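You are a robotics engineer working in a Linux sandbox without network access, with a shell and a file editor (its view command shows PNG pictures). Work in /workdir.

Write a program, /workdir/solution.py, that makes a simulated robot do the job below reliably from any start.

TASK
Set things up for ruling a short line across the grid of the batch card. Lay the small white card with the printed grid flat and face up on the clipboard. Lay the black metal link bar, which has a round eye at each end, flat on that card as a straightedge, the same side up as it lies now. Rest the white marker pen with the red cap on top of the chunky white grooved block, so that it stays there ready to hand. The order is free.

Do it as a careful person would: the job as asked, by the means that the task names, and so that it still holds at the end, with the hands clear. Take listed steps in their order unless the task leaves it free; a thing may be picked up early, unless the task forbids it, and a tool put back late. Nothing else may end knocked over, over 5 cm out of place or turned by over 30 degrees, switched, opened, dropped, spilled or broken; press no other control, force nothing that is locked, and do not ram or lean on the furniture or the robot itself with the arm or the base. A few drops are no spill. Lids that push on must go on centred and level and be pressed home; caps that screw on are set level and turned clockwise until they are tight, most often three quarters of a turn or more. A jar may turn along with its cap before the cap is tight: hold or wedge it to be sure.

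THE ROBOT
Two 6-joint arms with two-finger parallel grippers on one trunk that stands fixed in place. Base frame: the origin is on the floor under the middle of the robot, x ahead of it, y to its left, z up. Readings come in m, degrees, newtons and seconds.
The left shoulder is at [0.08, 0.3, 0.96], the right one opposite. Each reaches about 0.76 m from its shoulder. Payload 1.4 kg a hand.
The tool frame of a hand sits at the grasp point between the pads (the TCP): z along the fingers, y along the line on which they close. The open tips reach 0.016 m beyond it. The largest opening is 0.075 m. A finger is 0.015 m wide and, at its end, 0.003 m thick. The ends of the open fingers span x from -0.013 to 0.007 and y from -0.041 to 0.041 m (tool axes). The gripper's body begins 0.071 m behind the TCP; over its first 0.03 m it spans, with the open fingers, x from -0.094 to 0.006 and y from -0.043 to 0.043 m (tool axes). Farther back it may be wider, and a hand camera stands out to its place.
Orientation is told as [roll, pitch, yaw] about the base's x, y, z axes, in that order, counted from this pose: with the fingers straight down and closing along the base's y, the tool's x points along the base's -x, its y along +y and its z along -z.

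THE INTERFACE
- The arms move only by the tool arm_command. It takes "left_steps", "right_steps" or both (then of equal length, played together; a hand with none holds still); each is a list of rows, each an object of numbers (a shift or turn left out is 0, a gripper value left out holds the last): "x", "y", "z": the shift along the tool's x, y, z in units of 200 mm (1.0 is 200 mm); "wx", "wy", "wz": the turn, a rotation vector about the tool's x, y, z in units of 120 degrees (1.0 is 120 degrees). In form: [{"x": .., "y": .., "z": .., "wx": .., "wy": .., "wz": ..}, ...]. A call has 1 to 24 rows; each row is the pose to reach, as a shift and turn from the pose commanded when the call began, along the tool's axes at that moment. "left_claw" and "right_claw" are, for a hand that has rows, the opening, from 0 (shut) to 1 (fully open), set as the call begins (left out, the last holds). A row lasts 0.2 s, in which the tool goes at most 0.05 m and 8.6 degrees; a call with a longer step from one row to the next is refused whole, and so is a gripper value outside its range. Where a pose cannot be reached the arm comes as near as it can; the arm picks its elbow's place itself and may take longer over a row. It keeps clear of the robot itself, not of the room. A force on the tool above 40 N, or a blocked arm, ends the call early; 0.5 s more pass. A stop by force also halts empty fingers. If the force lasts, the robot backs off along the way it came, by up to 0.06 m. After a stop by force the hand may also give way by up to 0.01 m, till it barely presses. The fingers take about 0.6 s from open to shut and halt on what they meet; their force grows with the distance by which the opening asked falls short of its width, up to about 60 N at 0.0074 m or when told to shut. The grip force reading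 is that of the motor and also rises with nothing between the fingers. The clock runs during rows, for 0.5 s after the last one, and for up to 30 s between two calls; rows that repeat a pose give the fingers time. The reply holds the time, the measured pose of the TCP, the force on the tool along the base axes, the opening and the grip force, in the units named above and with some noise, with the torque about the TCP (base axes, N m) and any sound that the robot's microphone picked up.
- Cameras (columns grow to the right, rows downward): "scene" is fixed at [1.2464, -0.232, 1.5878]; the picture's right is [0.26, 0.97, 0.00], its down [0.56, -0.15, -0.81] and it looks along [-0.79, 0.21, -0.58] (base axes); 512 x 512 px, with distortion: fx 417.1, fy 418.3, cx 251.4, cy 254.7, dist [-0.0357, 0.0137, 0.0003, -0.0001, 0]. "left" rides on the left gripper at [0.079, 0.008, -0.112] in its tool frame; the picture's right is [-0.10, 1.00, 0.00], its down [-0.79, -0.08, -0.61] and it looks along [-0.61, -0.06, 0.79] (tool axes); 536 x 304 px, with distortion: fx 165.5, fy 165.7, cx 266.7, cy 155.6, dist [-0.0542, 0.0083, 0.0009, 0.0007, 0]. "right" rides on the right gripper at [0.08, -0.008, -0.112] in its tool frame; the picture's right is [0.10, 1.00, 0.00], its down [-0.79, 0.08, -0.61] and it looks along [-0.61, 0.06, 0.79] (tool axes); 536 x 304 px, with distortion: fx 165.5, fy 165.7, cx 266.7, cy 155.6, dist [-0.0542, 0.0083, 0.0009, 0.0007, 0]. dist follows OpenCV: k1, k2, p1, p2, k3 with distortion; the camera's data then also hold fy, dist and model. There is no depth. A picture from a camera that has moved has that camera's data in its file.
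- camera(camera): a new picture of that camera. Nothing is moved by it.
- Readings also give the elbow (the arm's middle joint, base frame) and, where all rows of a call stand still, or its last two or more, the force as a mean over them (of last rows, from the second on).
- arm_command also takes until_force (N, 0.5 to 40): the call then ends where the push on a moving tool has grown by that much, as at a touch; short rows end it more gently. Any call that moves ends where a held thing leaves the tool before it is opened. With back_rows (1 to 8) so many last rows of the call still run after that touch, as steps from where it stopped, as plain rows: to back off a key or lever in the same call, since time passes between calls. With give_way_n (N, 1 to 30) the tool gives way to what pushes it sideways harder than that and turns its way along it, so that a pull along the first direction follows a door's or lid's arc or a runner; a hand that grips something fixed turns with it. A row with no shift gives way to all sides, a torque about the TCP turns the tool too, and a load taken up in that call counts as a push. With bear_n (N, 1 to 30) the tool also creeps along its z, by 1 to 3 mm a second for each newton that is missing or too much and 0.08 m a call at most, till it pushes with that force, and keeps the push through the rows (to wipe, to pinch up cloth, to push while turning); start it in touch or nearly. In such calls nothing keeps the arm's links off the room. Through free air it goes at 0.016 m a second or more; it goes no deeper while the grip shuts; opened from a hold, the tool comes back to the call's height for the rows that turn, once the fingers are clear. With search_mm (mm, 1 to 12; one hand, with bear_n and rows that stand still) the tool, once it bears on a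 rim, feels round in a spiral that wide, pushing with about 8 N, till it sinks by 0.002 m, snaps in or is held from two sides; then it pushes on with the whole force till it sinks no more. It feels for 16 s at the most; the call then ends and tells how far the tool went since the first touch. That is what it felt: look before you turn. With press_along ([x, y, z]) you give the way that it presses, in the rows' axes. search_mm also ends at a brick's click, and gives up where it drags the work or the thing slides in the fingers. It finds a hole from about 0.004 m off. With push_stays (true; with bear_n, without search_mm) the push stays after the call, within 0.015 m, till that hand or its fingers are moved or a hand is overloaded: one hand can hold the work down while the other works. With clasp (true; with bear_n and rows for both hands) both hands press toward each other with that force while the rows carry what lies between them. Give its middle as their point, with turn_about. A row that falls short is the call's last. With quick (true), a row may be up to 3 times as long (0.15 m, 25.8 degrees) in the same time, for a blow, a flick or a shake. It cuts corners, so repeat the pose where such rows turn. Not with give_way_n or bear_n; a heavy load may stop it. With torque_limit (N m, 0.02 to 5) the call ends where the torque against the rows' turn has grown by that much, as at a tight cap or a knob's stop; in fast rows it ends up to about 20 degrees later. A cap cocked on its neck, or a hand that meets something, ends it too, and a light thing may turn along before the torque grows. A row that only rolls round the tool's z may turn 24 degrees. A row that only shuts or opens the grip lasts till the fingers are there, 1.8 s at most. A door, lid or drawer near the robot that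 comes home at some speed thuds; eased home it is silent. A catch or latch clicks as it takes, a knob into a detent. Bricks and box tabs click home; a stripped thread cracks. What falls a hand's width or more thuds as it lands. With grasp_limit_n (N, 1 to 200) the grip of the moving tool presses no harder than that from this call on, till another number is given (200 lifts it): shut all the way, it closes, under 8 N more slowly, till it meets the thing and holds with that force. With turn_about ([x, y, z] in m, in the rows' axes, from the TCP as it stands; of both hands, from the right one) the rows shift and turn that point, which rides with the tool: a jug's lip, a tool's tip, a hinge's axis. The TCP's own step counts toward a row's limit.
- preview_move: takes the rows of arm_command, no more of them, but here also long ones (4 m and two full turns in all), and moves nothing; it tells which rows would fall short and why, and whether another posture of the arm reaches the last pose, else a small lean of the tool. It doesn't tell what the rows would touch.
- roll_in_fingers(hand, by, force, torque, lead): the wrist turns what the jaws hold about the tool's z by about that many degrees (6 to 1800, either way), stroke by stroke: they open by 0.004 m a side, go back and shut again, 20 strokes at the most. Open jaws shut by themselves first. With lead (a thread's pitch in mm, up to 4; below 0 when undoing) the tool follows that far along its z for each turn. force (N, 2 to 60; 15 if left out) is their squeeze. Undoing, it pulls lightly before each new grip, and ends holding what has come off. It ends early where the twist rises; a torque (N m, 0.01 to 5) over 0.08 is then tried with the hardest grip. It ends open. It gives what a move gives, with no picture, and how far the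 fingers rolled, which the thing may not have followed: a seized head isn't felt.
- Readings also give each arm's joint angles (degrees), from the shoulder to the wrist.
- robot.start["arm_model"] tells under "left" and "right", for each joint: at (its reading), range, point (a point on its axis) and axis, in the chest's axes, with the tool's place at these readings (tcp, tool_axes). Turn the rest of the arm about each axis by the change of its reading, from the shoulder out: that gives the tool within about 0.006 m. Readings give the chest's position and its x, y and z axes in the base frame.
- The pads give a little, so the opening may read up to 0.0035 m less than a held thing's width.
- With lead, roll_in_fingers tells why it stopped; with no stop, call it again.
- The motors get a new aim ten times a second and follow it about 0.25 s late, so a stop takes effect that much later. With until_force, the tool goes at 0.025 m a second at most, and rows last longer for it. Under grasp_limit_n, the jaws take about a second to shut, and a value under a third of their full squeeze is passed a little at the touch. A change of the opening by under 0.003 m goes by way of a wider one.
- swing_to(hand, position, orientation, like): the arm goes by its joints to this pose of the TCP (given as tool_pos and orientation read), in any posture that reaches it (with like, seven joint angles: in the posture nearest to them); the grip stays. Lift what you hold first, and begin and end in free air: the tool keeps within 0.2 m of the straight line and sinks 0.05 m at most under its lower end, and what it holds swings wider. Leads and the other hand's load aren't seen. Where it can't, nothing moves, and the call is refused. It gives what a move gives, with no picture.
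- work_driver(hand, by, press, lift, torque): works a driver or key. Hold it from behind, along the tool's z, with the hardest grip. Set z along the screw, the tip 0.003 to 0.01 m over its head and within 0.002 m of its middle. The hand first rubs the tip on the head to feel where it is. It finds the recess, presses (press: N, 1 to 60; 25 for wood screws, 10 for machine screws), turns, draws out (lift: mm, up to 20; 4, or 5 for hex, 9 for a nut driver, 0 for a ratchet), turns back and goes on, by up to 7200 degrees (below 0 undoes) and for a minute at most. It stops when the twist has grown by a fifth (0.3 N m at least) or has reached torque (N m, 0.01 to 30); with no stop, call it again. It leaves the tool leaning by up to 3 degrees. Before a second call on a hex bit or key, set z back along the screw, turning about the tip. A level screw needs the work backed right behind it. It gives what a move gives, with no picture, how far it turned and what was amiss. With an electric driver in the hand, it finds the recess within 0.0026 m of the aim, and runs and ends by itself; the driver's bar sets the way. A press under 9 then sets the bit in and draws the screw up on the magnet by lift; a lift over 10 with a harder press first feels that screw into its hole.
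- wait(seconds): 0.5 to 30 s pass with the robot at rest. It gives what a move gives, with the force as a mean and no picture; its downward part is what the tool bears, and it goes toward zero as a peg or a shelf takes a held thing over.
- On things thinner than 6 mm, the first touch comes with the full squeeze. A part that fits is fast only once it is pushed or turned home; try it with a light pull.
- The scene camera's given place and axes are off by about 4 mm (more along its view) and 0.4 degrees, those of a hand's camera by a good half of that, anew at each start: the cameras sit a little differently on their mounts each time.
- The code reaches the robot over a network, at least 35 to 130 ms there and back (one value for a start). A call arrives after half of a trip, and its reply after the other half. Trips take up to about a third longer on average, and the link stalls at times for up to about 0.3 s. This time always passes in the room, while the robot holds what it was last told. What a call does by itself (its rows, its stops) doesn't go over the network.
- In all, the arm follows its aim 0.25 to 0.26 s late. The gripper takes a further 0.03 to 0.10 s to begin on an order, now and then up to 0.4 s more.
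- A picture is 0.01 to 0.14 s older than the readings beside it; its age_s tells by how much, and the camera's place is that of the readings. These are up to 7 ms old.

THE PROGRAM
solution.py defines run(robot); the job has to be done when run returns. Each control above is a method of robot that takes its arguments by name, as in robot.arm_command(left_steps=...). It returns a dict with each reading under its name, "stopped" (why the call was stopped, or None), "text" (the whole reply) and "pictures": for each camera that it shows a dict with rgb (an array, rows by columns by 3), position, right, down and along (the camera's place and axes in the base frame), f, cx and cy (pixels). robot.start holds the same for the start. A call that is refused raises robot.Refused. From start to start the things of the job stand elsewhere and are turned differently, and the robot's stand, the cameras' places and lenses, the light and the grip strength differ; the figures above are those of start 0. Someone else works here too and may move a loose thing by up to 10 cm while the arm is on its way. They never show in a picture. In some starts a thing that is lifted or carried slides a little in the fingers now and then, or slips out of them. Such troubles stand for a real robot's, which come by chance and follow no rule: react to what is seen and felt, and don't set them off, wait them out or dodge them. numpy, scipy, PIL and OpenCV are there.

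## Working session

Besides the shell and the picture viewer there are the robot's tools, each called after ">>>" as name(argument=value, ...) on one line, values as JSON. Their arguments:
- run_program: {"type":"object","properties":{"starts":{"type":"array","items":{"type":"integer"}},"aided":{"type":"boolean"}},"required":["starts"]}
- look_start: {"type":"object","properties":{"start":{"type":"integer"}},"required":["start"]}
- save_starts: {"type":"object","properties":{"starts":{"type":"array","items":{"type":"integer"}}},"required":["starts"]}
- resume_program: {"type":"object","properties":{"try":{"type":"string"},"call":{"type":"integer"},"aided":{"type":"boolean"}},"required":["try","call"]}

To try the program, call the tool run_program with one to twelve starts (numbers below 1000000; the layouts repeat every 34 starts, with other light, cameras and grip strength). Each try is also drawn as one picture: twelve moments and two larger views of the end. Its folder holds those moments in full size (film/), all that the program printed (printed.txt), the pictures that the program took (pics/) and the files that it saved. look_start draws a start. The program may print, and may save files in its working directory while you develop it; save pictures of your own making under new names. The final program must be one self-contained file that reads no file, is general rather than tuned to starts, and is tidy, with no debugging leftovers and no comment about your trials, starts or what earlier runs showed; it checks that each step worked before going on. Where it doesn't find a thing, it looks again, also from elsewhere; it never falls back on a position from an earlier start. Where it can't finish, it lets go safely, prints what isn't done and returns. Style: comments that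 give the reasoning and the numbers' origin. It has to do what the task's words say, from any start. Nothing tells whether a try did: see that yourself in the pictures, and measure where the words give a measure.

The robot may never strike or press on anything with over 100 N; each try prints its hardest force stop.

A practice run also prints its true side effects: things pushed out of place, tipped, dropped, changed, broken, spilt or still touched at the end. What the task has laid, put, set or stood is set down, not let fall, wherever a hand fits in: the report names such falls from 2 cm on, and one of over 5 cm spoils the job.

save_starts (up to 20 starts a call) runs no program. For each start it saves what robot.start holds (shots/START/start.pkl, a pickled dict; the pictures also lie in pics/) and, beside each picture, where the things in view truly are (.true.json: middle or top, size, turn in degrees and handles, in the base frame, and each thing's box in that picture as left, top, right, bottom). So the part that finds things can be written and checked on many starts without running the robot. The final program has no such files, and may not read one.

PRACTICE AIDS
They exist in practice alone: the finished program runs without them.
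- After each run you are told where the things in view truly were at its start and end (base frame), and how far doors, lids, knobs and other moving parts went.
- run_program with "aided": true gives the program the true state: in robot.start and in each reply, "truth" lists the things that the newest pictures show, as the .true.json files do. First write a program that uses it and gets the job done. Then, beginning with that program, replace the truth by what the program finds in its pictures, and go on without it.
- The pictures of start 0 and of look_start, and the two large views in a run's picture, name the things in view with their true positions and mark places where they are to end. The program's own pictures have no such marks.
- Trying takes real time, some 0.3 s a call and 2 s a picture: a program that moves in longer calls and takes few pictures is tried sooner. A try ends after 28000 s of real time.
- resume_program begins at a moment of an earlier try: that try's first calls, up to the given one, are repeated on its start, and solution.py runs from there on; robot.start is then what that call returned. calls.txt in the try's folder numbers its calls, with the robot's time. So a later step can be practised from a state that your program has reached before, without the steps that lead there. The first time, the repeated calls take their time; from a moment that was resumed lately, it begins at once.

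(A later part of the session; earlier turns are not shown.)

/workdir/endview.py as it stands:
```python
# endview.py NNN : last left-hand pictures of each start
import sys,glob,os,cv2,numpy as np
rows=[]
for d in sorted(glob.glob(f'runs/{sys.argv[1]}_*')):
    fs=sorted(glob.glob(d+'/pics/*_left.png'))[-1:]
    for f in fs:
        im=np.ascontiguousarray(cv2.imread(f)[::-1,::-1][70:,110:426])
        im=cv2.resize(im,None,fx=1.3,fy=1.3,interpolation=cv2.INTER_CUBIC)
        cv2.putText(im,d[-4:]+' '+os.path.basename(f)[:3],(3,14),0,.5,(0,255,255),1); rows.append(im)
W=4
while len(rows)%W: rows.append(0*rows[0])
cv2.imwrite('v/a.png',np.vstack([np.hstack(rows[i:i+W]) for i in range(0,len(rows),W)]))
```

>>> run_program(starts=[2048,2049,2050,2051,2052,2053,2054,2055,2056,2057,2058,2059])

```text
start 2048: the program ran to its end; ended at 909 s after 434 calls; force stops 0; side effects: none; picture: runs/065_start2048/film.png
truly, at the start (base frame, m): index card middle [0.575, -0.338, 0.901], turned 32.0 degrees; clipboard middle [0.636, -0.013, 0.91], turned 2.0 degrees; link arm middle [0.653, 0.348, 0.907], turned 5.0 degrees; marker pen middle [0.62, 0.3, 0.909], turned 0.0 degrees; white nest block middle [0.633, 0.212, 0.935], turned -2.0 degrees; near fixture clamp middle [0.587, -0.537, 1.013], turned to 31.0 degrees (shut 0.0, open 95.0); black link arm bush middle [0.696, 0.352, 0.92], slid to 0.0 (shut 0.0, open 0.01); near fixture swing stop middle [0.72, -0.413, 1.043], turned to -90.0 degrees (shut -90.0, open 0.0); red tag middle [0.493, -0.095, 0.879], turned 0.0 degrees; purple nutrunner bit middle [0.546, -0.85, 0.889], turned to 0.0 degrees (shut 0.0, open 360.0); sensor lead middle [0.781, -0.5, 0.931]; thin grey lead middle [0.794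, 0.127, 0.906]
truly, at the end (base frame, m): index card middle [0.597, 0.002, 0.906], turned 125.0 degrees; clipboard middle [0.634, -0.015, 0.91], turned 2.0 degrees; link arm middle [0.6, 0.009, 0.914], turned -50.0 degrees; marker pen middle [0.592, 0.187, 0.968], turned -3.0 degrees; white nest block middle [0.636, 0.204, 0.935], turned 0.0 degrees; red tag middle [0.493, -0.095, 0.879], turned 0.0 degrees; near fixture clamp middle [0.587, -0.537, 1.013], turned to 31.0 degrees (shut 0.0, open 95.0); near fixture swing stop middle [0.72, -0.413, 1.043], turned to -90.0 degrees (shut -90.0, open 0.0)
truly, parts that move: near fixture clamp turns from 0 (shut) to 95 (open) degrees: 31 at the start, 31 to 31 on the way, 31 at the end; black link arm bush slides from 0 (shut) to 10 (open) mm: 0 at the start, 0 to 0 on the way, 0 at the end; near fixture swing stop turns from -90 (shut) to 0 (open) degrees: -90 at the start, -90 to -90 on the way, -90 at the end; purple nutrunner bit turns from 0 (shut) to 360 (open) degrees: 0 at the start, 0 to 0 on the way, 0 at the end
The left hand has lost what it held.
The left hand has lost what it held.
The left hand has lost what it held.
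The left hand has lost what it held.
The card is on the clipboard.
The link is on the card.
The marker is on the block.

start 2049: the program ran to its end; ended at 274 s after 149 calls; force stops 0; side effects: none; picture: runs/065_start2049/film.png
truly, at the start (base frame, m): index card middle [0.578, -0.349, 0.901], turned 47.0 degrees; clipboard middle [0.636, -0.013, 0.91], turned 2.0 degrees; link arm middle [0.562, 0.357, 0.907], turned 11.0 degrees; marker pen middle [0.717, 0.363, 0.909], turned -138.0 degrees; white nest block middle [0.647, 0.223, 0.935], turned -1.0 degrees; black link arm bush middle [0.604, 0.366, 0.92], slid to 0.0 (shut 0.0, open 0.01); near fixture clamp middle [0.587, -0.537, 1.013], turned to 31.0 degrees (shut 0.0, open 95.0); near fixture swing stop middle [0.72, -0.413, 1.043], turned to -90.0 degrees (shut -90.0, open 0.0); red tag middle [0.493, -0.095, 0.879], turned 0.0 degrees; purple nutrunner bit middle [0.546, -0.85, 0.889], turned to 0.0 degrees (shut 0.0, open 360.0); sensor lead middle [0.781, -0.5, 0.931]; thin grey lead middle [0.794, 0.124, 0.906]
truly, at the end (base frame, m): index card middle [0.608, -0.002, 0.906], turned 137.0 degrees; clipboard middle [0.632, -0.017, 0.91], turned 1.0 degrees; link arm middle [0.608, -0.005, 0.914], turned -43.0 degrees; marker pen middle [0.641, 0.202, 0.969], turned 178.0 degrees; white nest block middle [0.647, 0.223, 0.935], turned 0.0 degrees; red tag middle [0.493, -0.095, 0.879], turned 0.0 degrees; near fixture clamp middle [0.587, -0.537, 1.013], turned to 31.0 degrees (shut 0.0, open 95.0); near fixture swing stop middle [0.72, -0.413, 1.043], turned to -90.0 degrees (shut -90.0, open 0.0)
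truly, parts that move: black link arm bush slides from 0 (shut) to 10 (open) mm: 0 at the start, 0 to 0 on the way, 0 at the end; near fixture clamp turns from 0 (shut) to 95 (open) degrees: 31 at the start, 31 to 31 on the way, 31 at the end; near fixture swing stop turns from -90 (shut) to 0 (open) degrees: -90 at the start, -90 to -90 on the way, -90 at the end; purple nutrunner bit turns from 0 (shut) to 360 (open) degrees: 0 at the start, 0 to 0 on the way, 0 at the end
The card is on the clipboard.
The link is on the card.
The marker is on the block.

start 2050: the program ran to its end; ended at 269 s after 146 calls; force stops 0; side effects: none; picture: runs/065_start2050/film.png
truly, at the start (base frame, m): index card middle [0.588, -0.237, 0.901], turned 88.0 degrees; clipboard middle [0.636, 0.038, 0.91], turned 2.0 degrees; link arm middle [0.672, 0.422, 0.907], turned 27.0 degrees; marker pen middle [0.62, 0.35, 0.909], turned 0.0 degrees; white nest block middle [0.597, 0.283, 0.935], turned 180.0 degrees; red tag middle [0.493, -0.045, 0.879], turned 0.0 degrees; near fixture clamp middle [0.587, -0.487, 1.013], turned to 31.0 degrees (shut 0.0, open 95.0); near fixture swing stop middle [0.72, -0.363, 1.043], turned to -90.0 degrees (shut -90.0, open 0.0); round sensor connector middle [0.732, -0.126, 0.911], turned 7.0 degrees; sensor lead middle [0.781, -0.45, 0.931]; black link arm bush middle [0.711, 0.441, 0.92], slid to 0.0 (shut 0.0, open 0.01)
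truly, at the end (base frame, m): index card middle [0.607, 0.064, 0.906], turned 151.0 degrees; clipboard middle [0.634, 0.036, 0.91], turned 2.0 degrees; link arm middle [0.612, 0.059, 0.914], turned -30.0 degrees; marker pen middle [0.595, 0.298, 0.969], turned 0.0 degrees; white nest block middle [0.597, 0.283, 0.935], turned 180.0 degrees; near fixture clamp middle [0.587, -0.487, 1.013], turned to 31.0 degrees (shut 0.0, open 95.0); red tag middle [0.493, -0.045, 0.879], turned 0.0 degrees; near fixture swing stop middle [0.72, -0.363, 1.043], turned to -90.0 degrees (shut -90.0, open 0.0)
truly, parts that move: near fixture clamp turns from 0 (shut) to 95 (open) degrees: 31 at the start, 31 to 31 on the way, 31 at the end; near fixture swing stop turns from -90 (shut) to 0 (open) degrees: -90 at the start, -90 to -90 on the way, -90 at the end; black link arm bush slides from 0 (shut) to 10 (open) mm: 0 at the start, 0 to 0 on the way, 0 at the end
The card is on the clipboard.
The link is on the card.
The marker is on the block.

start 2051: the program ran to its end; ended at 268 s after 141 calls; force stops 0; side effects: none; picture: runs/065_start2051/film.png
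truly, at the start (base frame, m): index card middle [0.577, -0.312, 0.901], turned -64.0 degrees; clipboard middle [0.636, -0.013, 0.91], turned 2.0 degrees; link arm middle [0.643, 0.373, 0.907], turned 141.0 degrees; marker pen middle [0.62, 0.3, 0.909], turned 0.0 degrees; white nest block middle [0.645, 0.204, 0.935], turned 0.0 degrees; red tag middle [0.493, -0.095, 0.879], turned 0.0 degrees; black link arm bush middle [0.609, 0.4, 0.92], slid to 0.0 (shut 0.0, open 0.01); near fixture clamp middle [0.587, -0.537, 1.013], turned to 31.0 degrees (shut 0.0, open 95.0); round sensor connector middle [0.735, -0.195, 0.907], turned 9.0 degrees; near fixture swing stop middle [0.72, -0.413, 1.043], turned to -90.0 degrees (shut -90.0, open 0.0); thin grey lead middle [0.794, 0.115, 0.906]; sensor lead middle [0.781, -0.5, 0.931]
truly, at the end (base frame, m): index card middle [0.607, 0.01, 0.906], turned -33.0 degrees; clipboard middle [0.635, -0.013, 0.91], turned 2.0 degrees; link arm middle [0.609, 0.009, 0.914], turned 143.0 degrees; marker pen middle [0.643, 0.181, 0.969], turned 0.0 degrees; white nest block middle [0.645, 0.204, 0.935], turned 0.0 degrees; red tag middle [0.493, -0.095, 0.879], turned 0.0 degrees; near fixture clamp middle [0.587, -0.537, 1.013], turned to 31.0 degrees (shut 0.0, open 95.0); black link arm bush middle [0.574, 0.035, 0.927], slid to 0.0 (shut 0.0, open 0.01); near fixture swing stop middle [0.72, -0.413, 1.043], turned to -90.0 degrees (shut -90.0, open 0.0)
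truly, parts that move: black link arm bush slides from 0 (shut) to 10 (open) mm: 0 at the start, 0 to 0 on the way, 0 at the end; near fixture clamp turns from 0 (shut) to 95 (open) degrees: 31 at the start, 31 to 31 on the way, 31 at the end; near fixture swing stop turns from -90 (shut) to 0 (open) degrees: -90 at the start, -90 to -90 on the way, -90 at the end
The card is on the clipboard.
The link is on the card.
The marker is on the block.

start 2052: the program ran to its end; ended at 271 s after 147 calls; force stops 0; side effects: none; picture: runs/065_start2052/film.png
truly, at the start (base frame, m): index card middle [0.605, -0.337, 0.901], turned -37.0 degrees; clipboard middle [0.636, -0.063, 0.91], turned 2.0 degrees; link arm middle [0.657, 0.32, 0.907], turned -14.0 degrees; marker pen middle [0.568, 0.244, 0.909], turned 171.0 degrees; white nest block middle [0.645, 0.154, 0.935], turned 0.0 degrees; red tag middle [0.493, -0.145, 0.879], turned 0.0 degrees; black link arm bush middle [0.699, 0.309, 0.92], slid to 0.0 (shut 0.0, open 0.01); round sensor connector middle [0.735, -0.245, 0.907], turned 9.0 degrees; near fixture clamp middle [0.587, -0.587, 1.013], turned to 31.0 degrees (shut 0.0, open 95.0); near fixture swing stop middle [0.72, -0.463, 1.043], turned to -90.0 degrees (shut -90.0, open 0.0)
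truly, at the end (base frame, m): index card middle [0.614, -0.045, 0.906], turned -32.0 degrees; clipboard middle [0.635, -0.063, 0.91], turned 2.0 degrees; link arm middle [0.614, -0.048, 0.914], turned -32.0 degrees; marker pen middle [0.628, 0.134, 0.969], turned 180.0 degrees; white nest block middle [0.645, 0.154, 0.935], turned 0.0 degrees; red tag middle [0.493, -0.145, 0.879], turned 0.0 degrees; near fixture clamp middle [0.587, -0.587, 1.013], turned to 31.0 degrees (shut 0.0, open 95.0); near fixture swing stop middle [0.72, -0.463, 1.043], turned to -90.0 degrees (shut -90.0, open 0.0); black link arm bush middle [0.651, -0.071, 0.926], slid to 0.0 (shut 0.0, open 0.01)
truly, parts that move: black link arm bush slides from 0 (shut) to 10 (open) mm: 0 at the start, 0 to 0 on the way, 0 at the end; near fixture clamp turns from 0 (shut) to 95 (open) degrees: 31 at the start, 31 to 31 on the way, 31 at the end; near fixture swing stop turns from -90 (shut) to 0 (open) degrees: -90 at the start, -90 to -90 on the way, -90 at the end
The card is on the clipboard.
The link is on the card.
The marker is on the block.

start 2053: the program ran to its end; ended at 346 s after 180 calls; force stops 0; side effects: none; picture: runs/065_start2053/film.png
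truly, at the start (base frame, m): index card middle [0.594, -0.314, 0.901], turned 91.0 degrees; clipboard middle [0.636, -0.013, 0.91], turned 2.0 degrees; link arm middle [0.578, 0.375, 0.907], turned 1.0 degrees; marker pen middle [0.685, 0.339, 0.909], turned 68.0 degrees; white nest block middle [0.645, 0.204, 0.935], turned 0.0 degrees; red tag middle [0.493, -0.095, 0.879], turned 0.0 degrees; black link arm bush middle [0.621, 0.376, 0.92], slid to 0.0 (shut 0.0, open 0.01); near fixture clamp middle [0.587, -0.537, 1.013], turned to 31.0 degrees (shut 0.0, open 95.0); round sensor connector middle [0.735, -0.195, 0.907], turned 9.0 degrees; near fixture swing stop middle [0.72, -0.413, 1.043], turned to -90.0 degrees (shut -90.0, open 0.0); thin grey lead middle [0.794, 0.115, 0.906]; sensor lead middle [0.781, -0.5, 0.931]
truly, at the end (base frame, m): index card middle [0.609, 0.01, 0.906], turned 146.0 degrees; clipboard middle [0.635, -0.014, 0.91], turned 2.0 degrees; link arm middle [0.609, 0.009, 0.914], turned -34.0 degrees; marker pen middle [0.642, 0.184, 0.968], turned 0.0 degrees; white nest block middle [0.645, 0.205, 0.935], turned 0.0 degrees; red tag middle [0.493, -0.095, 0.879], turned 0.0 degrees; near fixture clamp middle [0.587, -0.537, 1.013], turned to 31.0 degrees (shut 0.0, open 95.0); near fixture swing stop middle [0.72, -0.413, 1.043], turned to -90.0 degrees (shut -90.0, open 0.0)
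truly, parts that move: black link arm bush slides from 0 (shut) to 10 (open) mm: 0 at the start, 0 to 0 on the way, 0 at the end; near fixture clamp turns from 0 (shut) to 95 (open) degrees: 31 at the start, 31 to 31 on the way, 31 at the end; near fixture swing stop turns from -90 (shut) to 0 (open) degrees: -90 at the start, -90 to -90 on the way, -90 at the end
The card is on the clipboard.
The link is on the card.
The marker is on the block.

start 2054: the program ran to its end; ended at 295 s after 154 calls; force stops 0; side effects: none; picture: runs/065_start2054/film.png
truly, at the start (base frame, m): index card middle [0.554, -0.344, 0.901], turned 141.0 degrees; clipboard middle [0.636, -0.013, 0.91], turned 2.0 degrees; link arm middle [0.569, 0.341, 0.907], turned 95.0 degrees; marker pen middle [0.701, 0.311, 0.909], turned 172.0 degrees; white nest block middle [0.645, 0.204, 0.935], turned 0.0 degrees; black link arm bush middle [0.565, 0.384, 0.92], slid to 0.0 (shut 0.0, open 0.01); near fixture clamp middle [0.587, -0.537, 1.013], turned to 31.0 degrees (shut 0.0, open 95.0); near fixture swing stop middle [0.72, -0.413, 1.043], turned to -90.0 degrees (shut -90.0, open 0.0); purple nutrunner bit middle [0.546, -0.85, 0.889], turned to 0.0 degrees (shut 0.0, open 360.0); red tag middle [0.493, -0.095, 0.879], turned 0.0 degrees; sensor lead middle [0.781, -0.5, 0.931]; thin grey lead middle [0.794, 0.115, 0.906]
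truly, at the end (base frame, m): index card middle [0.612, 0.008, 0.906], turned 149.0 degrees; clipboard middle [0.635, -0.013, 0.91], turned 2.0 degrees; link arm middle [0.613, 0.004, 0.914], turned 146.0 degrees; marker pen middle [0.644, 0.186, 0.969], turned -179.0 degrees; white nest block middle [0.645, 0.206, 0.935], turned 0.0 degrees; red tag middle [0.493, -0.095, 0.879], turned 0.0 degrees; near fixture clamp middle [0.587, -0.537, 1.013], turned to 31.0 degrees (shut 0.0, open 95.0); black link arm bush middle [0.577, 0.028, 0.927], slid to 0.0 (shut 0.0, open 0.01); near fixture swing stop middle [0.72, -0.413, 1.043], turned to -90.0 degrees (shut -90.0, open 0.0)
truly, parts that move: black link arm bush slides from 0 (shut) to 10 (open) mm: 0 at the start, 0 to 0 on the way, 0 at the end; near fixture clamp turns from 0 (shut) to 95 (open) degrees: 31 at the start, 31 to 31 on the way, 31 at the end; near fixture swing stop turns from -90 (shut) to 0 (open) degrees: -90 at the start, -90 to -90 on the way, -90 at the end; purple nutrunner bit turns from 0 (shut) to 360 (open) degrees: 0 at the start, 0 to 0 on the way, 0 at the end
The card is on the clipboard.
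The marker is on the block.
The link is on the card.

start 2055: the program ran to its end; ended at 263 s after 140 calls; force stops 0; side effects: none; picture: runs/065_start2055/film.png
truly, at the start (base frame, m): index card middle [0.519, -0.43, 0.901], turned -30.0 degrees; clipboard middle [0.586, -0.063, 0.91], turned 2.0 degrees; link arm middle [0.527, 0.312, 0.907], turned 171.0 degrees; marker pen middle [0.519, 0.252, 0.909], turned -171.0 degrees; white nest block middle [0.595, 0.154, 0.935], turned 0.0 degrees; black link arm bush middle [0.485, 0.319, 0.92], slid to 0.0 (shut 0.0, open 0.01); near fixture clamp middle [0.537, -0.587, 1.013], turned to 31.0 degrees (shut 0.0, open 95.0); near fixture swing stop middle [0.67, -0.463, 1.043], turned to -90.0 degrees (shut -90.0, open 0.0); red tag middle [0.443, -0.145, 0.879], turned 0.0 degrees; sensor lead middle [0.731, -0.55, 0.931]; thin grey lead middle [0.744, 0.065, 0.906]; purple nutrunner bit middle [0.496, -0.9, 0.889], turned to 0.0 degrees (shut 0.0, open 360.0); round sensor connector middle [0.685, -0.245, 0.907], turned 9.0 degrees
truly, at the end (base frame, m): index card middle [0.564, -0.042, 0.906], turned -35.0 degrees; clipboard middle [0.586, -0.063, 0.91], turned 2.0 degrees; link arm middle [0.556, -0.04, 0.914], turned 146.0 degrees; marker pen middle [0.589, 0.137, 0.969], turned 180.0 degrees; white nest block middle [0.595, 0.155, 0.935], turned 0.0 degrees; red tag middle [0.443, -0.145, 0.879], turned 0.0 degrees; near fixture clamp middle [0.537, -0.587, 1.013], turned to 31.0 degrees (shut 0.0, open 95.0); black link arm bush middle [0.52, -0.015, 0.927], slid to 0.0 (shut 0.0, open 0.01); near fixture swing stop middle [0.67, -0.463, 1.043], turned to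 -90.0 degrees (shut -90.0, open 0.0); round sensor connector middle [0.684, -0.246, 0.907], turned 9.0 degrees
truly, parts that move: black link arm bush slides from 0 (shut) to 10 (open) mm: 0 at the start, 0 to 0 on the way, 0 at the end; near fixture clamp turns from 0 (shut) to 95 (open) degrees: 31 at the start, 31 to 31 on the way, 31 at the end; near fixture swing stop turns from -90 (shut) to 0 (open) degrees: -90 at the start, -90 to -90 on the way, -90 at the end; purple nutrunner bit turns from 0 (shut) to 360 (open) degrees: 0 at the start, 0 to 0 on the way, 0 at the end
The card is on the clipboard.
The link is on the card.
The marker is on the block.

start 2056: the program ran to its end; ended at 338 s after 166 calls; force stops 0; side effects: none; picture: runs/065_start2056/film.png
truly, at the start (base frame, m): index card middle [0.518, -0.308, 0.901], turned 78.0 degrees; clipboard middle [0.586, -0.013, 0.91], turned 2.0 degrees; link arm middle [0.541, 0.374, 0.907], turned 168.0 degrees; marker pen middle [0.57, 0.3, 0.909], turned 0.0 degrees; white nest block middle [0.586, 0.219, 0.935], turned -178.0 degrees; black link arm bush middle [0.499, 0.384, 0.92], slid to 0.0 (shut 0.0, open 0.01); near fixture clamp middle [0.537, -0.537, 1.013], turned to 31.0 degrees (shut 0.0, open 95.0); red tag middle [0.443, -0.095, 0.879], turned 0.0 degrees; near fixture swing stop middle [0.67, -0.413, 1.043], turned to -90.0 degrees (shut -90.0, open 0.0); sensor lead middle [0.731, -0.5, 0.931]
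truly, at the end (base frame, m): index card middle [0.557, 0.009, 0.906], turned 147.0 degrees; clipboard middle [0.585, -0.014, 0.91], turned 2.0 degrees; link arm middle [0.552, 0.009, 0.914], turned 147.0 degrees; marker pen middle [0.581, 0.235, 0.969], turned 2.0 degrees; white nest block middle [0.586, 0.218, 0.935], turned -178.0 degrees; red tag middle [0.443, -0.095, 0.879], turned 0.0 degrees; near fixture clamp middle [0.537, -0.537, 1.013], turned to 31.0 degrees (shut 0.0, open 95.0); black link arm bush middle [0.516, 0.033, 0.927], slid to 0.0 (shut 0.0, open 0.01); near fixture swing stop middle [0.67, -0.413, 1.043], turned to -90.0 degrees (shut -90.0, open 0.0); round sensor connector middle [0.683, -0.18, 0.911], turned 8.0 degrees
truly, parts that move: black link arm bush slides from 0 (shut) to 10 (open) mm: 0 at the start, 0 to 0 on the way, 0 at the end; near fixture clamp turns from 0 (shut) to 95 (open) degrees: 31 at the start, 31 to 31 on the way, 31 at the end; near fixture swing stop turns from -90 (shut) to 0 (open) degrees: -90 at the start, -90 to -90 on the way, -90 at the end
The card is on the clipboard.
The link is on the card.
The marker is on the block.

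start 2057: the program ran to its end; ended at 332 s after 160 calls; force stops 0; side effects: none; picture: runs/065_start2057/film.png
truly, at the start (base frame, m): index card middle [0.569, -0.389, 0.901], turned 96.0 degrees; clipboard middle [0.636, -0.013, 0.91], turned 2.0 degrees; link arm middle [0.744, 0.388, 0.907], turned 176.0 degrees; marker pen middle [0.697, 0.307, 0.909], turned 166.0 degrees; white nest block middle [0.645, 0.204, 0.935], turned 0.0 degrees; near fixture clamp middle [0.587, -0.537, 1.013], turned to 31.0 degrees (shut 0.0, open 95.0); black link arm bush middle [0.701, 0.39, 0.92], slid to 0.0 (shut 0.0, open 0.01); purple nutrunner bit middle [0.546, -0.85, 0.889], turned to 0.0 degrees (shut 0.0, open 360.0); red tag middle [0.493, -0.095, 0.879], turned 0.0 degrees; near fixture swing stop middle [0.72, -0.413, 1.043], turned to -90.0 degrees (shut -90.0, open 0.0); sensor lead middle [0.781, -0.5, 0.931]; thin grey lead middle [0.794, 0.115, 0.906]
truly, at the end (base frame, m): index card middle [0.604, 0.017, 0.906], turned 149.0 degrees; clipboard middle [0.634, -0.015, 0.91], turned 2.0 degrees; link arm middle [0.609, 0.015, 0.914], turned 151.0 degrees; marker pen middle [0.639, 0.187, 0.969], turned 180.0 degrees; white nest block middle [0.645, 0.205, 0.935], turned 0.0 degrees; red tag middle [0.493, -0.095, 0.879], turned 0.0 degrees; near fixture clamp middle [0.587, -0.537, 1.013], turned to 31.0 degrees (shut 0.0, open 95.0); black link arm bush middle [0.571, 0.036, 0.927], slid to 0.0 (shut 0.0, open 0.01); near fixture swing stop middle [0.72, -0.413, 1.043], turned to -90.0 degrees (shut -90.0, open 0.0)
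truly, parts that move: near fixture clamp turns from 0 (shut) to 95 (open) degrees: 31 at the start, 31 to 31 on the way, 31 at the end; black link arm bush slides from 0 (shut) to 10 (open) mm: 0 at the start, 0 to 0 on the way, 0 at the end; purple nutrunner bit turns from 0 (shut) to 360 (open) degrees: 0 at the start, 0 to 0 on the way, 0 at the end; near fixture swing stop turns from -90 (shut) to 0 (open) degrees: -90 at the start, -90 to -90 on the way, -90 at the end
The card is on the clipboard.
The marker is on the block.
The link is on the card.

start 2058: the program ran to its end; ended at 305 s after 161 calls; force stops 0; side effects: none; picture: runs/065_start2058/film.png
truly, at the start (base frame, m): index card middle [0.555, -0.358, 0.901], turned 174.0 degrees; clipboard middle [0.636, -0.012, 0.91], turned 2.0 degrees; link arm middle [0.69, 0.377, 0.907], turned -168.0 degrees; marker pen middle [0.596, 0.358, 0.909], turned -90.0 degrees; white nest block middle [0.584, 0.218, 0.935], turned 2.0 degrees; near fixture clamp middle [0.587, -0.537, 1.013], turned to 31.0 degrees (shut 0.0, open 95.0); black link arm bush middle [0.648, 0.368, 0.92], slid to 0.0 (shut 0.0, open 0.01); near fixture swing stop middle [0.72, -0.413, 1.043], turned to -90.0 degrees (shut -90.0, open 0.0); red tag middle [0.493, -0.095, 0.879], turned 0.0 degrees; purple nutrunner bit middle [0.546, -0.85, 0.889], turned to 0.0 degrees (shut 0.0, open 360.0); sensor lead middle [0.781, -0.5, 0.931]
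truly, at the end (base frame, m): index card middle [0.611, 0.015, 0.906], turned 161.0 degrees; clipboard middle [0.632, -0.013, 0.91], turned 2.0 degrees; link arm middle [0.615, 0.013, 0.914], turned 161.0 degrees; marker pen middle [0.553, 0.196, 0.969], turned -178.0 degrees; white nest block middle [0.584, 0.218, 0.935], turned 2.0 degrees; red tag middle [0.493, -0.095, 0.879], turned 0.0 degrees; near fixture clamp middle [0.587, -0.537, 1.013], turned to 31.0 degrees (shut 0.0, open 95.0); black link arm bush middle [0.574, 0.028, 0.927], slid to 0.0 (shut 0.0, open 0.01); near fixture swing stop middle [0.72, -0.413, 1.043], turned to -90.0 degrees (shut -90.0, open 0.0)
truly, parts that move: near fixture clamp turns from 0 (shut) to 95 (open) degrees: 31 at the start, 31 to 31 on the way, 31 at the end; black link arm bush slides from 0 (shut) to 10 (open) mm: 0 at the start, 0 to 0 on the way, 0 at the end; near fixture swing stop turns from -90 (shut) to 0 (open) degrees: -90 at the start, -90 to -90 on the way, -90 at the end; purple nutrunner bit turns from 0 (shut) to 360 (open) degrees: 0 at the start, 0 to 0 on the way, 0 at the end
The card is on the clipboard.
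The link is on the card.
The marker is on the block.

start 2059: the program ran to its end; ended at 315 s after 162 calls; force stops 0; side effects: none; picture: runs/065_start2059/film.png
truly, at the start (base frame, m): index card middle [0.576, -0.417, 0.901], turned -67.0 degrees; clipboard middle [0.636, -0.063, 0.91], turned 2.0 degrees; link arm middle [0.583, 0.279, 0.907], turned -31.0 degrees; marker pen middle [0.701, 0.29, 0.909], turned -79.0 degrees; white nest block middle [0.645, 0.154, 0.935], turned 0.0 degrees; black link arm bush middle [0.62, 0.256, 0.92], slid to 0.0 (shut 0.0, open 0.01); near fixture clamp middle [0.587, -0.587, 1.013], turned to 31.0 degrees (shut 0.0, open 95.0); red tag middle [0.493, -0.145, 0.879], turned 0.0 degrees; near fixture swing stop middle [0.72, -0.463, 1.043], turned to -90.0 degrees (shut -90.0, open 0.0); purple nutrunner bit middle [0.546, -0.9, 0.889], turned to 0.0 degrees (shut 0.0, open 360.0); sensor lead middle [0.781, -0.55, 0.931]
truly, at the end (base frame, m): index card middle [0.609, -0.034, 0.906], turned -42.0 degrees; clipboard middle [0.635, -0.063, 0.91], turned 2.0 degrees; link arm middle [0.61, -0.04, 0.914], turned -41.0 degrees; marker pen middle [0.618, 0.134, 0.969], turned 0.0 degrees; white nest block middle [0.645, 0.154, 0.935], turned 0.0 degrees; red tag middle [0.493, -0.145, 0.879], turned 0.0 degrees; near fixture clamp middle [0.587, -0.587, 1.013], turned to 31.0 degrees (shut 0.0, open 95.0); black link arm bush middle [0.643, -0.068, 0.927], slid to 0.0 (shut 0.0, open 0.01); near fixture swing stop middle [0.72, -0.463, 1.043], turned to -90.0 degrees (shut -90.0, open 0.0)
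truly, parts that move: black link arm bush slides from 0 (shut) to 10 (open) mm: 0 at the start, 0 to 0 on the way, 0 at the end; near fixture clamp turns from 0 (shut) to 95 (open) degrees: 31 at the start, 31 to 31 on the way, 31 at the end; near fixture swing stop turns from -90 (shut) to 0 (open) degrees: -90 at the start, -90 to -90 on the way, -90 at the end; purple nutrunner bit turns from 0 (shut) to 360 (open) degrees: 0 at the start, 0 to 0 on the way, 0 at the end
The card is on the clipboard.
The link is on the card.
The marker is on the block.
```

```bash
cd /workdir; python endview.py 065; ls runs/065_start2048/pics | grep -c left; grep -n -i "left the tool\|stopped" runs/065_start2048/calls.txt | head; head -5 runs/065_start2048/calls.txt
```

```text
150
1 0.1 s camera
2 3.1 s arm_command
3 6.4 s arm_command
4 6.5 s camera
5 8.4 s camera
```

View /workdir/v/a.png

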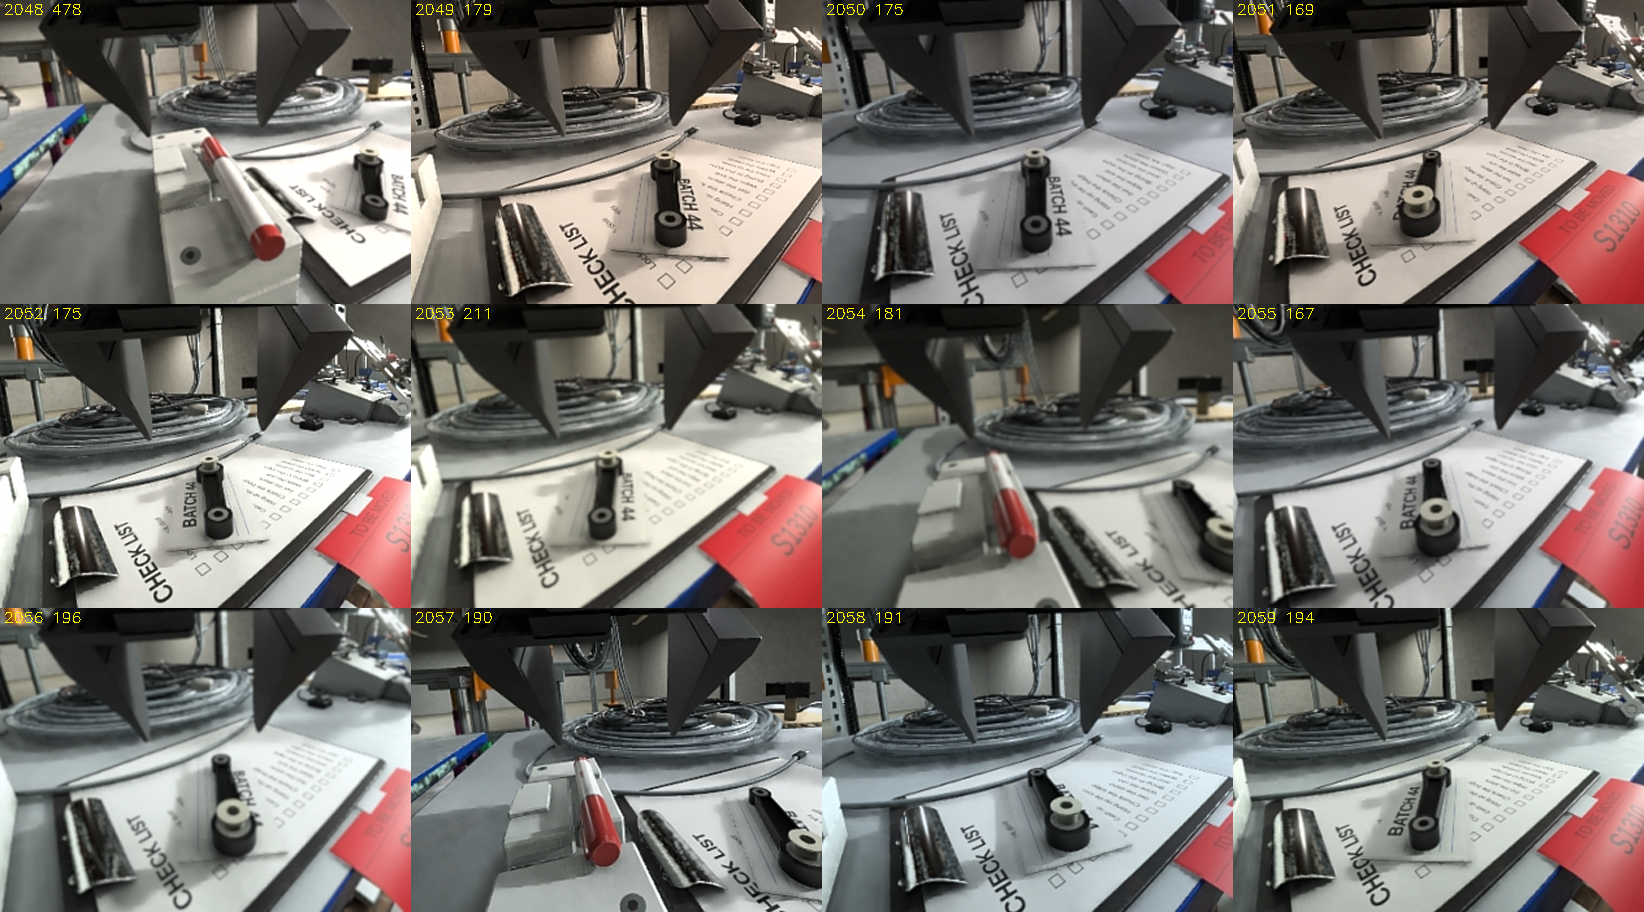

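```bash
cd /workdir; cat > pv2.py <<'EOF'
import sys,glob,os,cv2,numpy as np
run,a,b,step=sys.argv[1],*map(int,sys.argv[2:5])
fs=[f for f in sorted(glob.glob(f'runs/{run}/pics/*_left.png')) if a<=int(os.path.basename(f)[:3])<=b][::step]
ims=[]
for f in fs:
    im=cv2.resize(np.ascontiguousarray(cv2.imread(f)[::-1,::-1][60:,100:436]),None,fx=.62,fy=.62,interpolation=cv2.INTER_AREA)
    cv2.putText(im,os.path.basename(f)[:3],(3,14),0,.5,(0,255,255),1); ims.append(im)
W=8
while len(ims)%W: ims.append(0*ims[0])
cv2.imwrite('v/a.png',np.vstack([np.hstack(ims[i:i+W]) for i in range(0,len(ims),W)])); print(len(fs))
EOF
python pv2.py 065_start2048 90 480 3
```

```text
24
```

View /workdir/v/a.png

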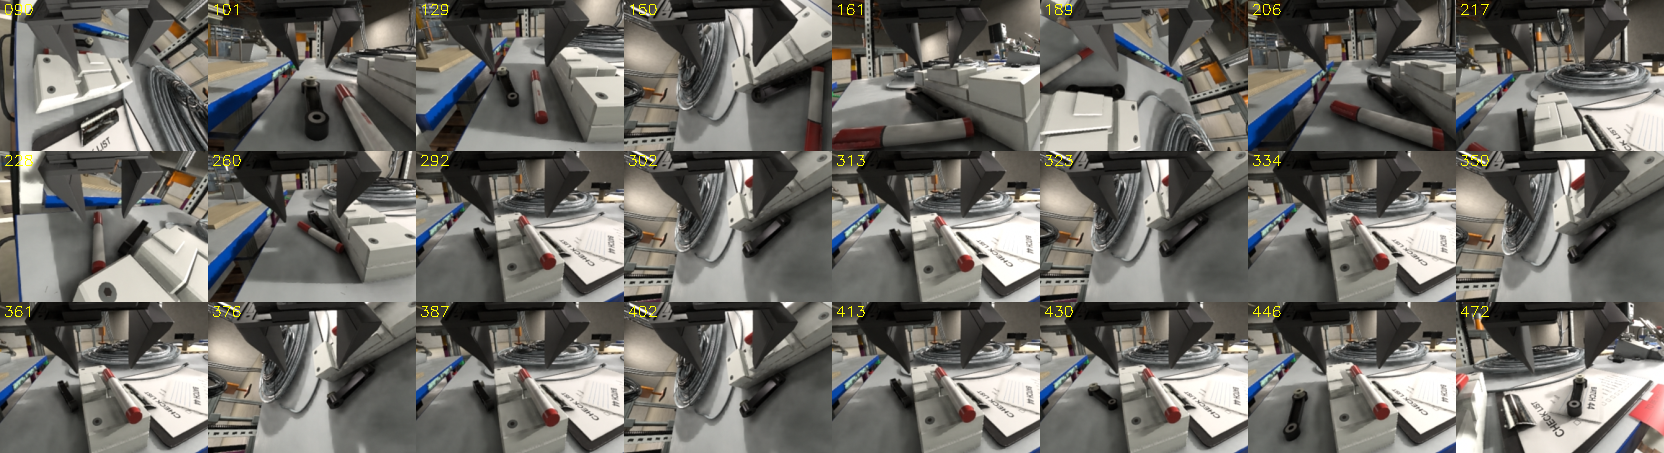

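```bash
cd /workdir; python - <<'EOF'
import glob,os,cv2,numpy as np
rows=[]
def tile(f,t):
    im=cv2.resize(np.ascontiguousarray(cv2.imread(f)[::-1,::-1][60:,100:436]),None,fx=.5,fy=.5,interpolation=cv2.INTER_AREA)
    cv2.putText(im,t,(3,12),0,.4,(0,255,255),1); return im
ims=[]
W=10
for run in ('064_start2039','064_start2044','064_start2045'):
    fs=[f for f in sorted(glob.glob(f'runs/{run}/pics/*_left.png')) if int(os.path.basename(f)[:3])>=95][:20]
    ims+= [tile(f,run[-4:]+' '+os.path.basename(f)[:3]) for f in fs]
    while len(ims)%W: ims.append(0*ims[0])
for d in sorted(glob.glob('runs/063_*')):
    ims.append(tile(sorted(glob.glob(d+'/pics/*_left.png'))[-1],d[-4:]+' end'))
while len(ims)%W: ims.append(0*ims[0])
cv2.imwrite('v/a.png',np.vstack([np.hstack(ims[i:i+W]) for i in range(0,len(ims),W)]))
EOF
grep -c "lost what" runs/06[345]_*/printed.txt | grep -v ":0"; grep -l "NOT DONE" runs/06[345]_*/printed.txt; cmp solution.py runs/065_start2059/solution.py && cmp solution.py runs/063_start2024/solution.py && echo "solution.py is the tested file"
```

```text
runs/063_start2024/printed.txt:4
runs/064_start2039/printed.txt:1
runs/064_start2044/printed.txt:1
runs/064_start2045/printed.txt:1
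runs/065_start2048/printed.txt:4
solution.py is the tested file
```

View /workdir/v/a.png

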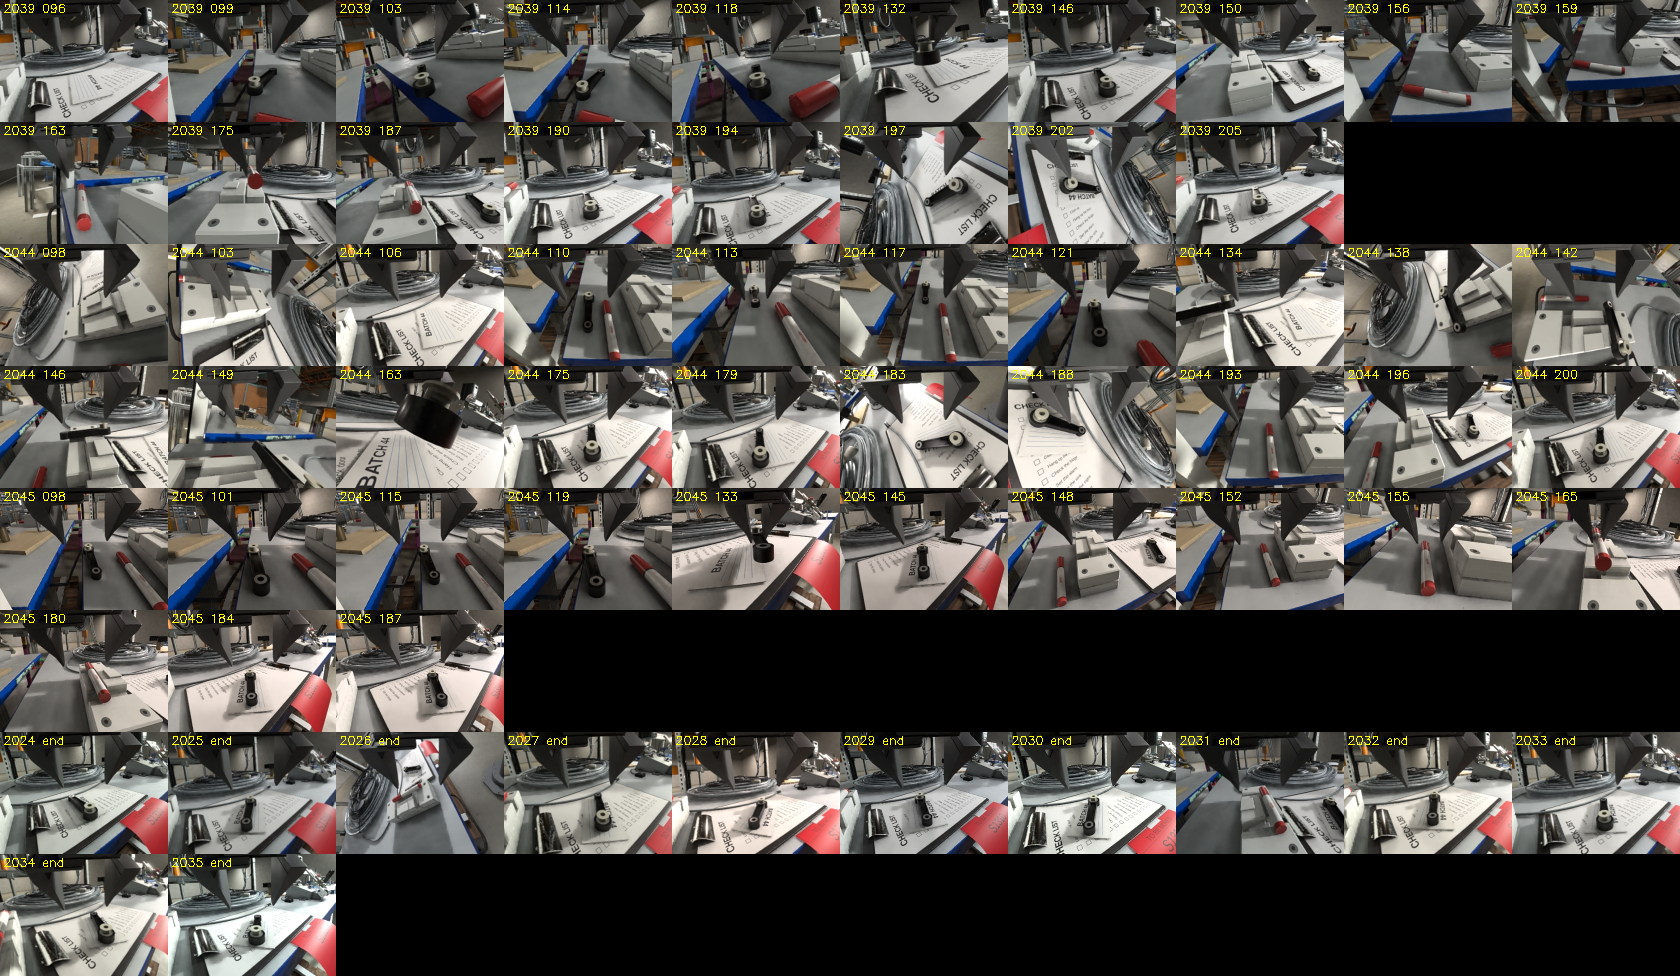

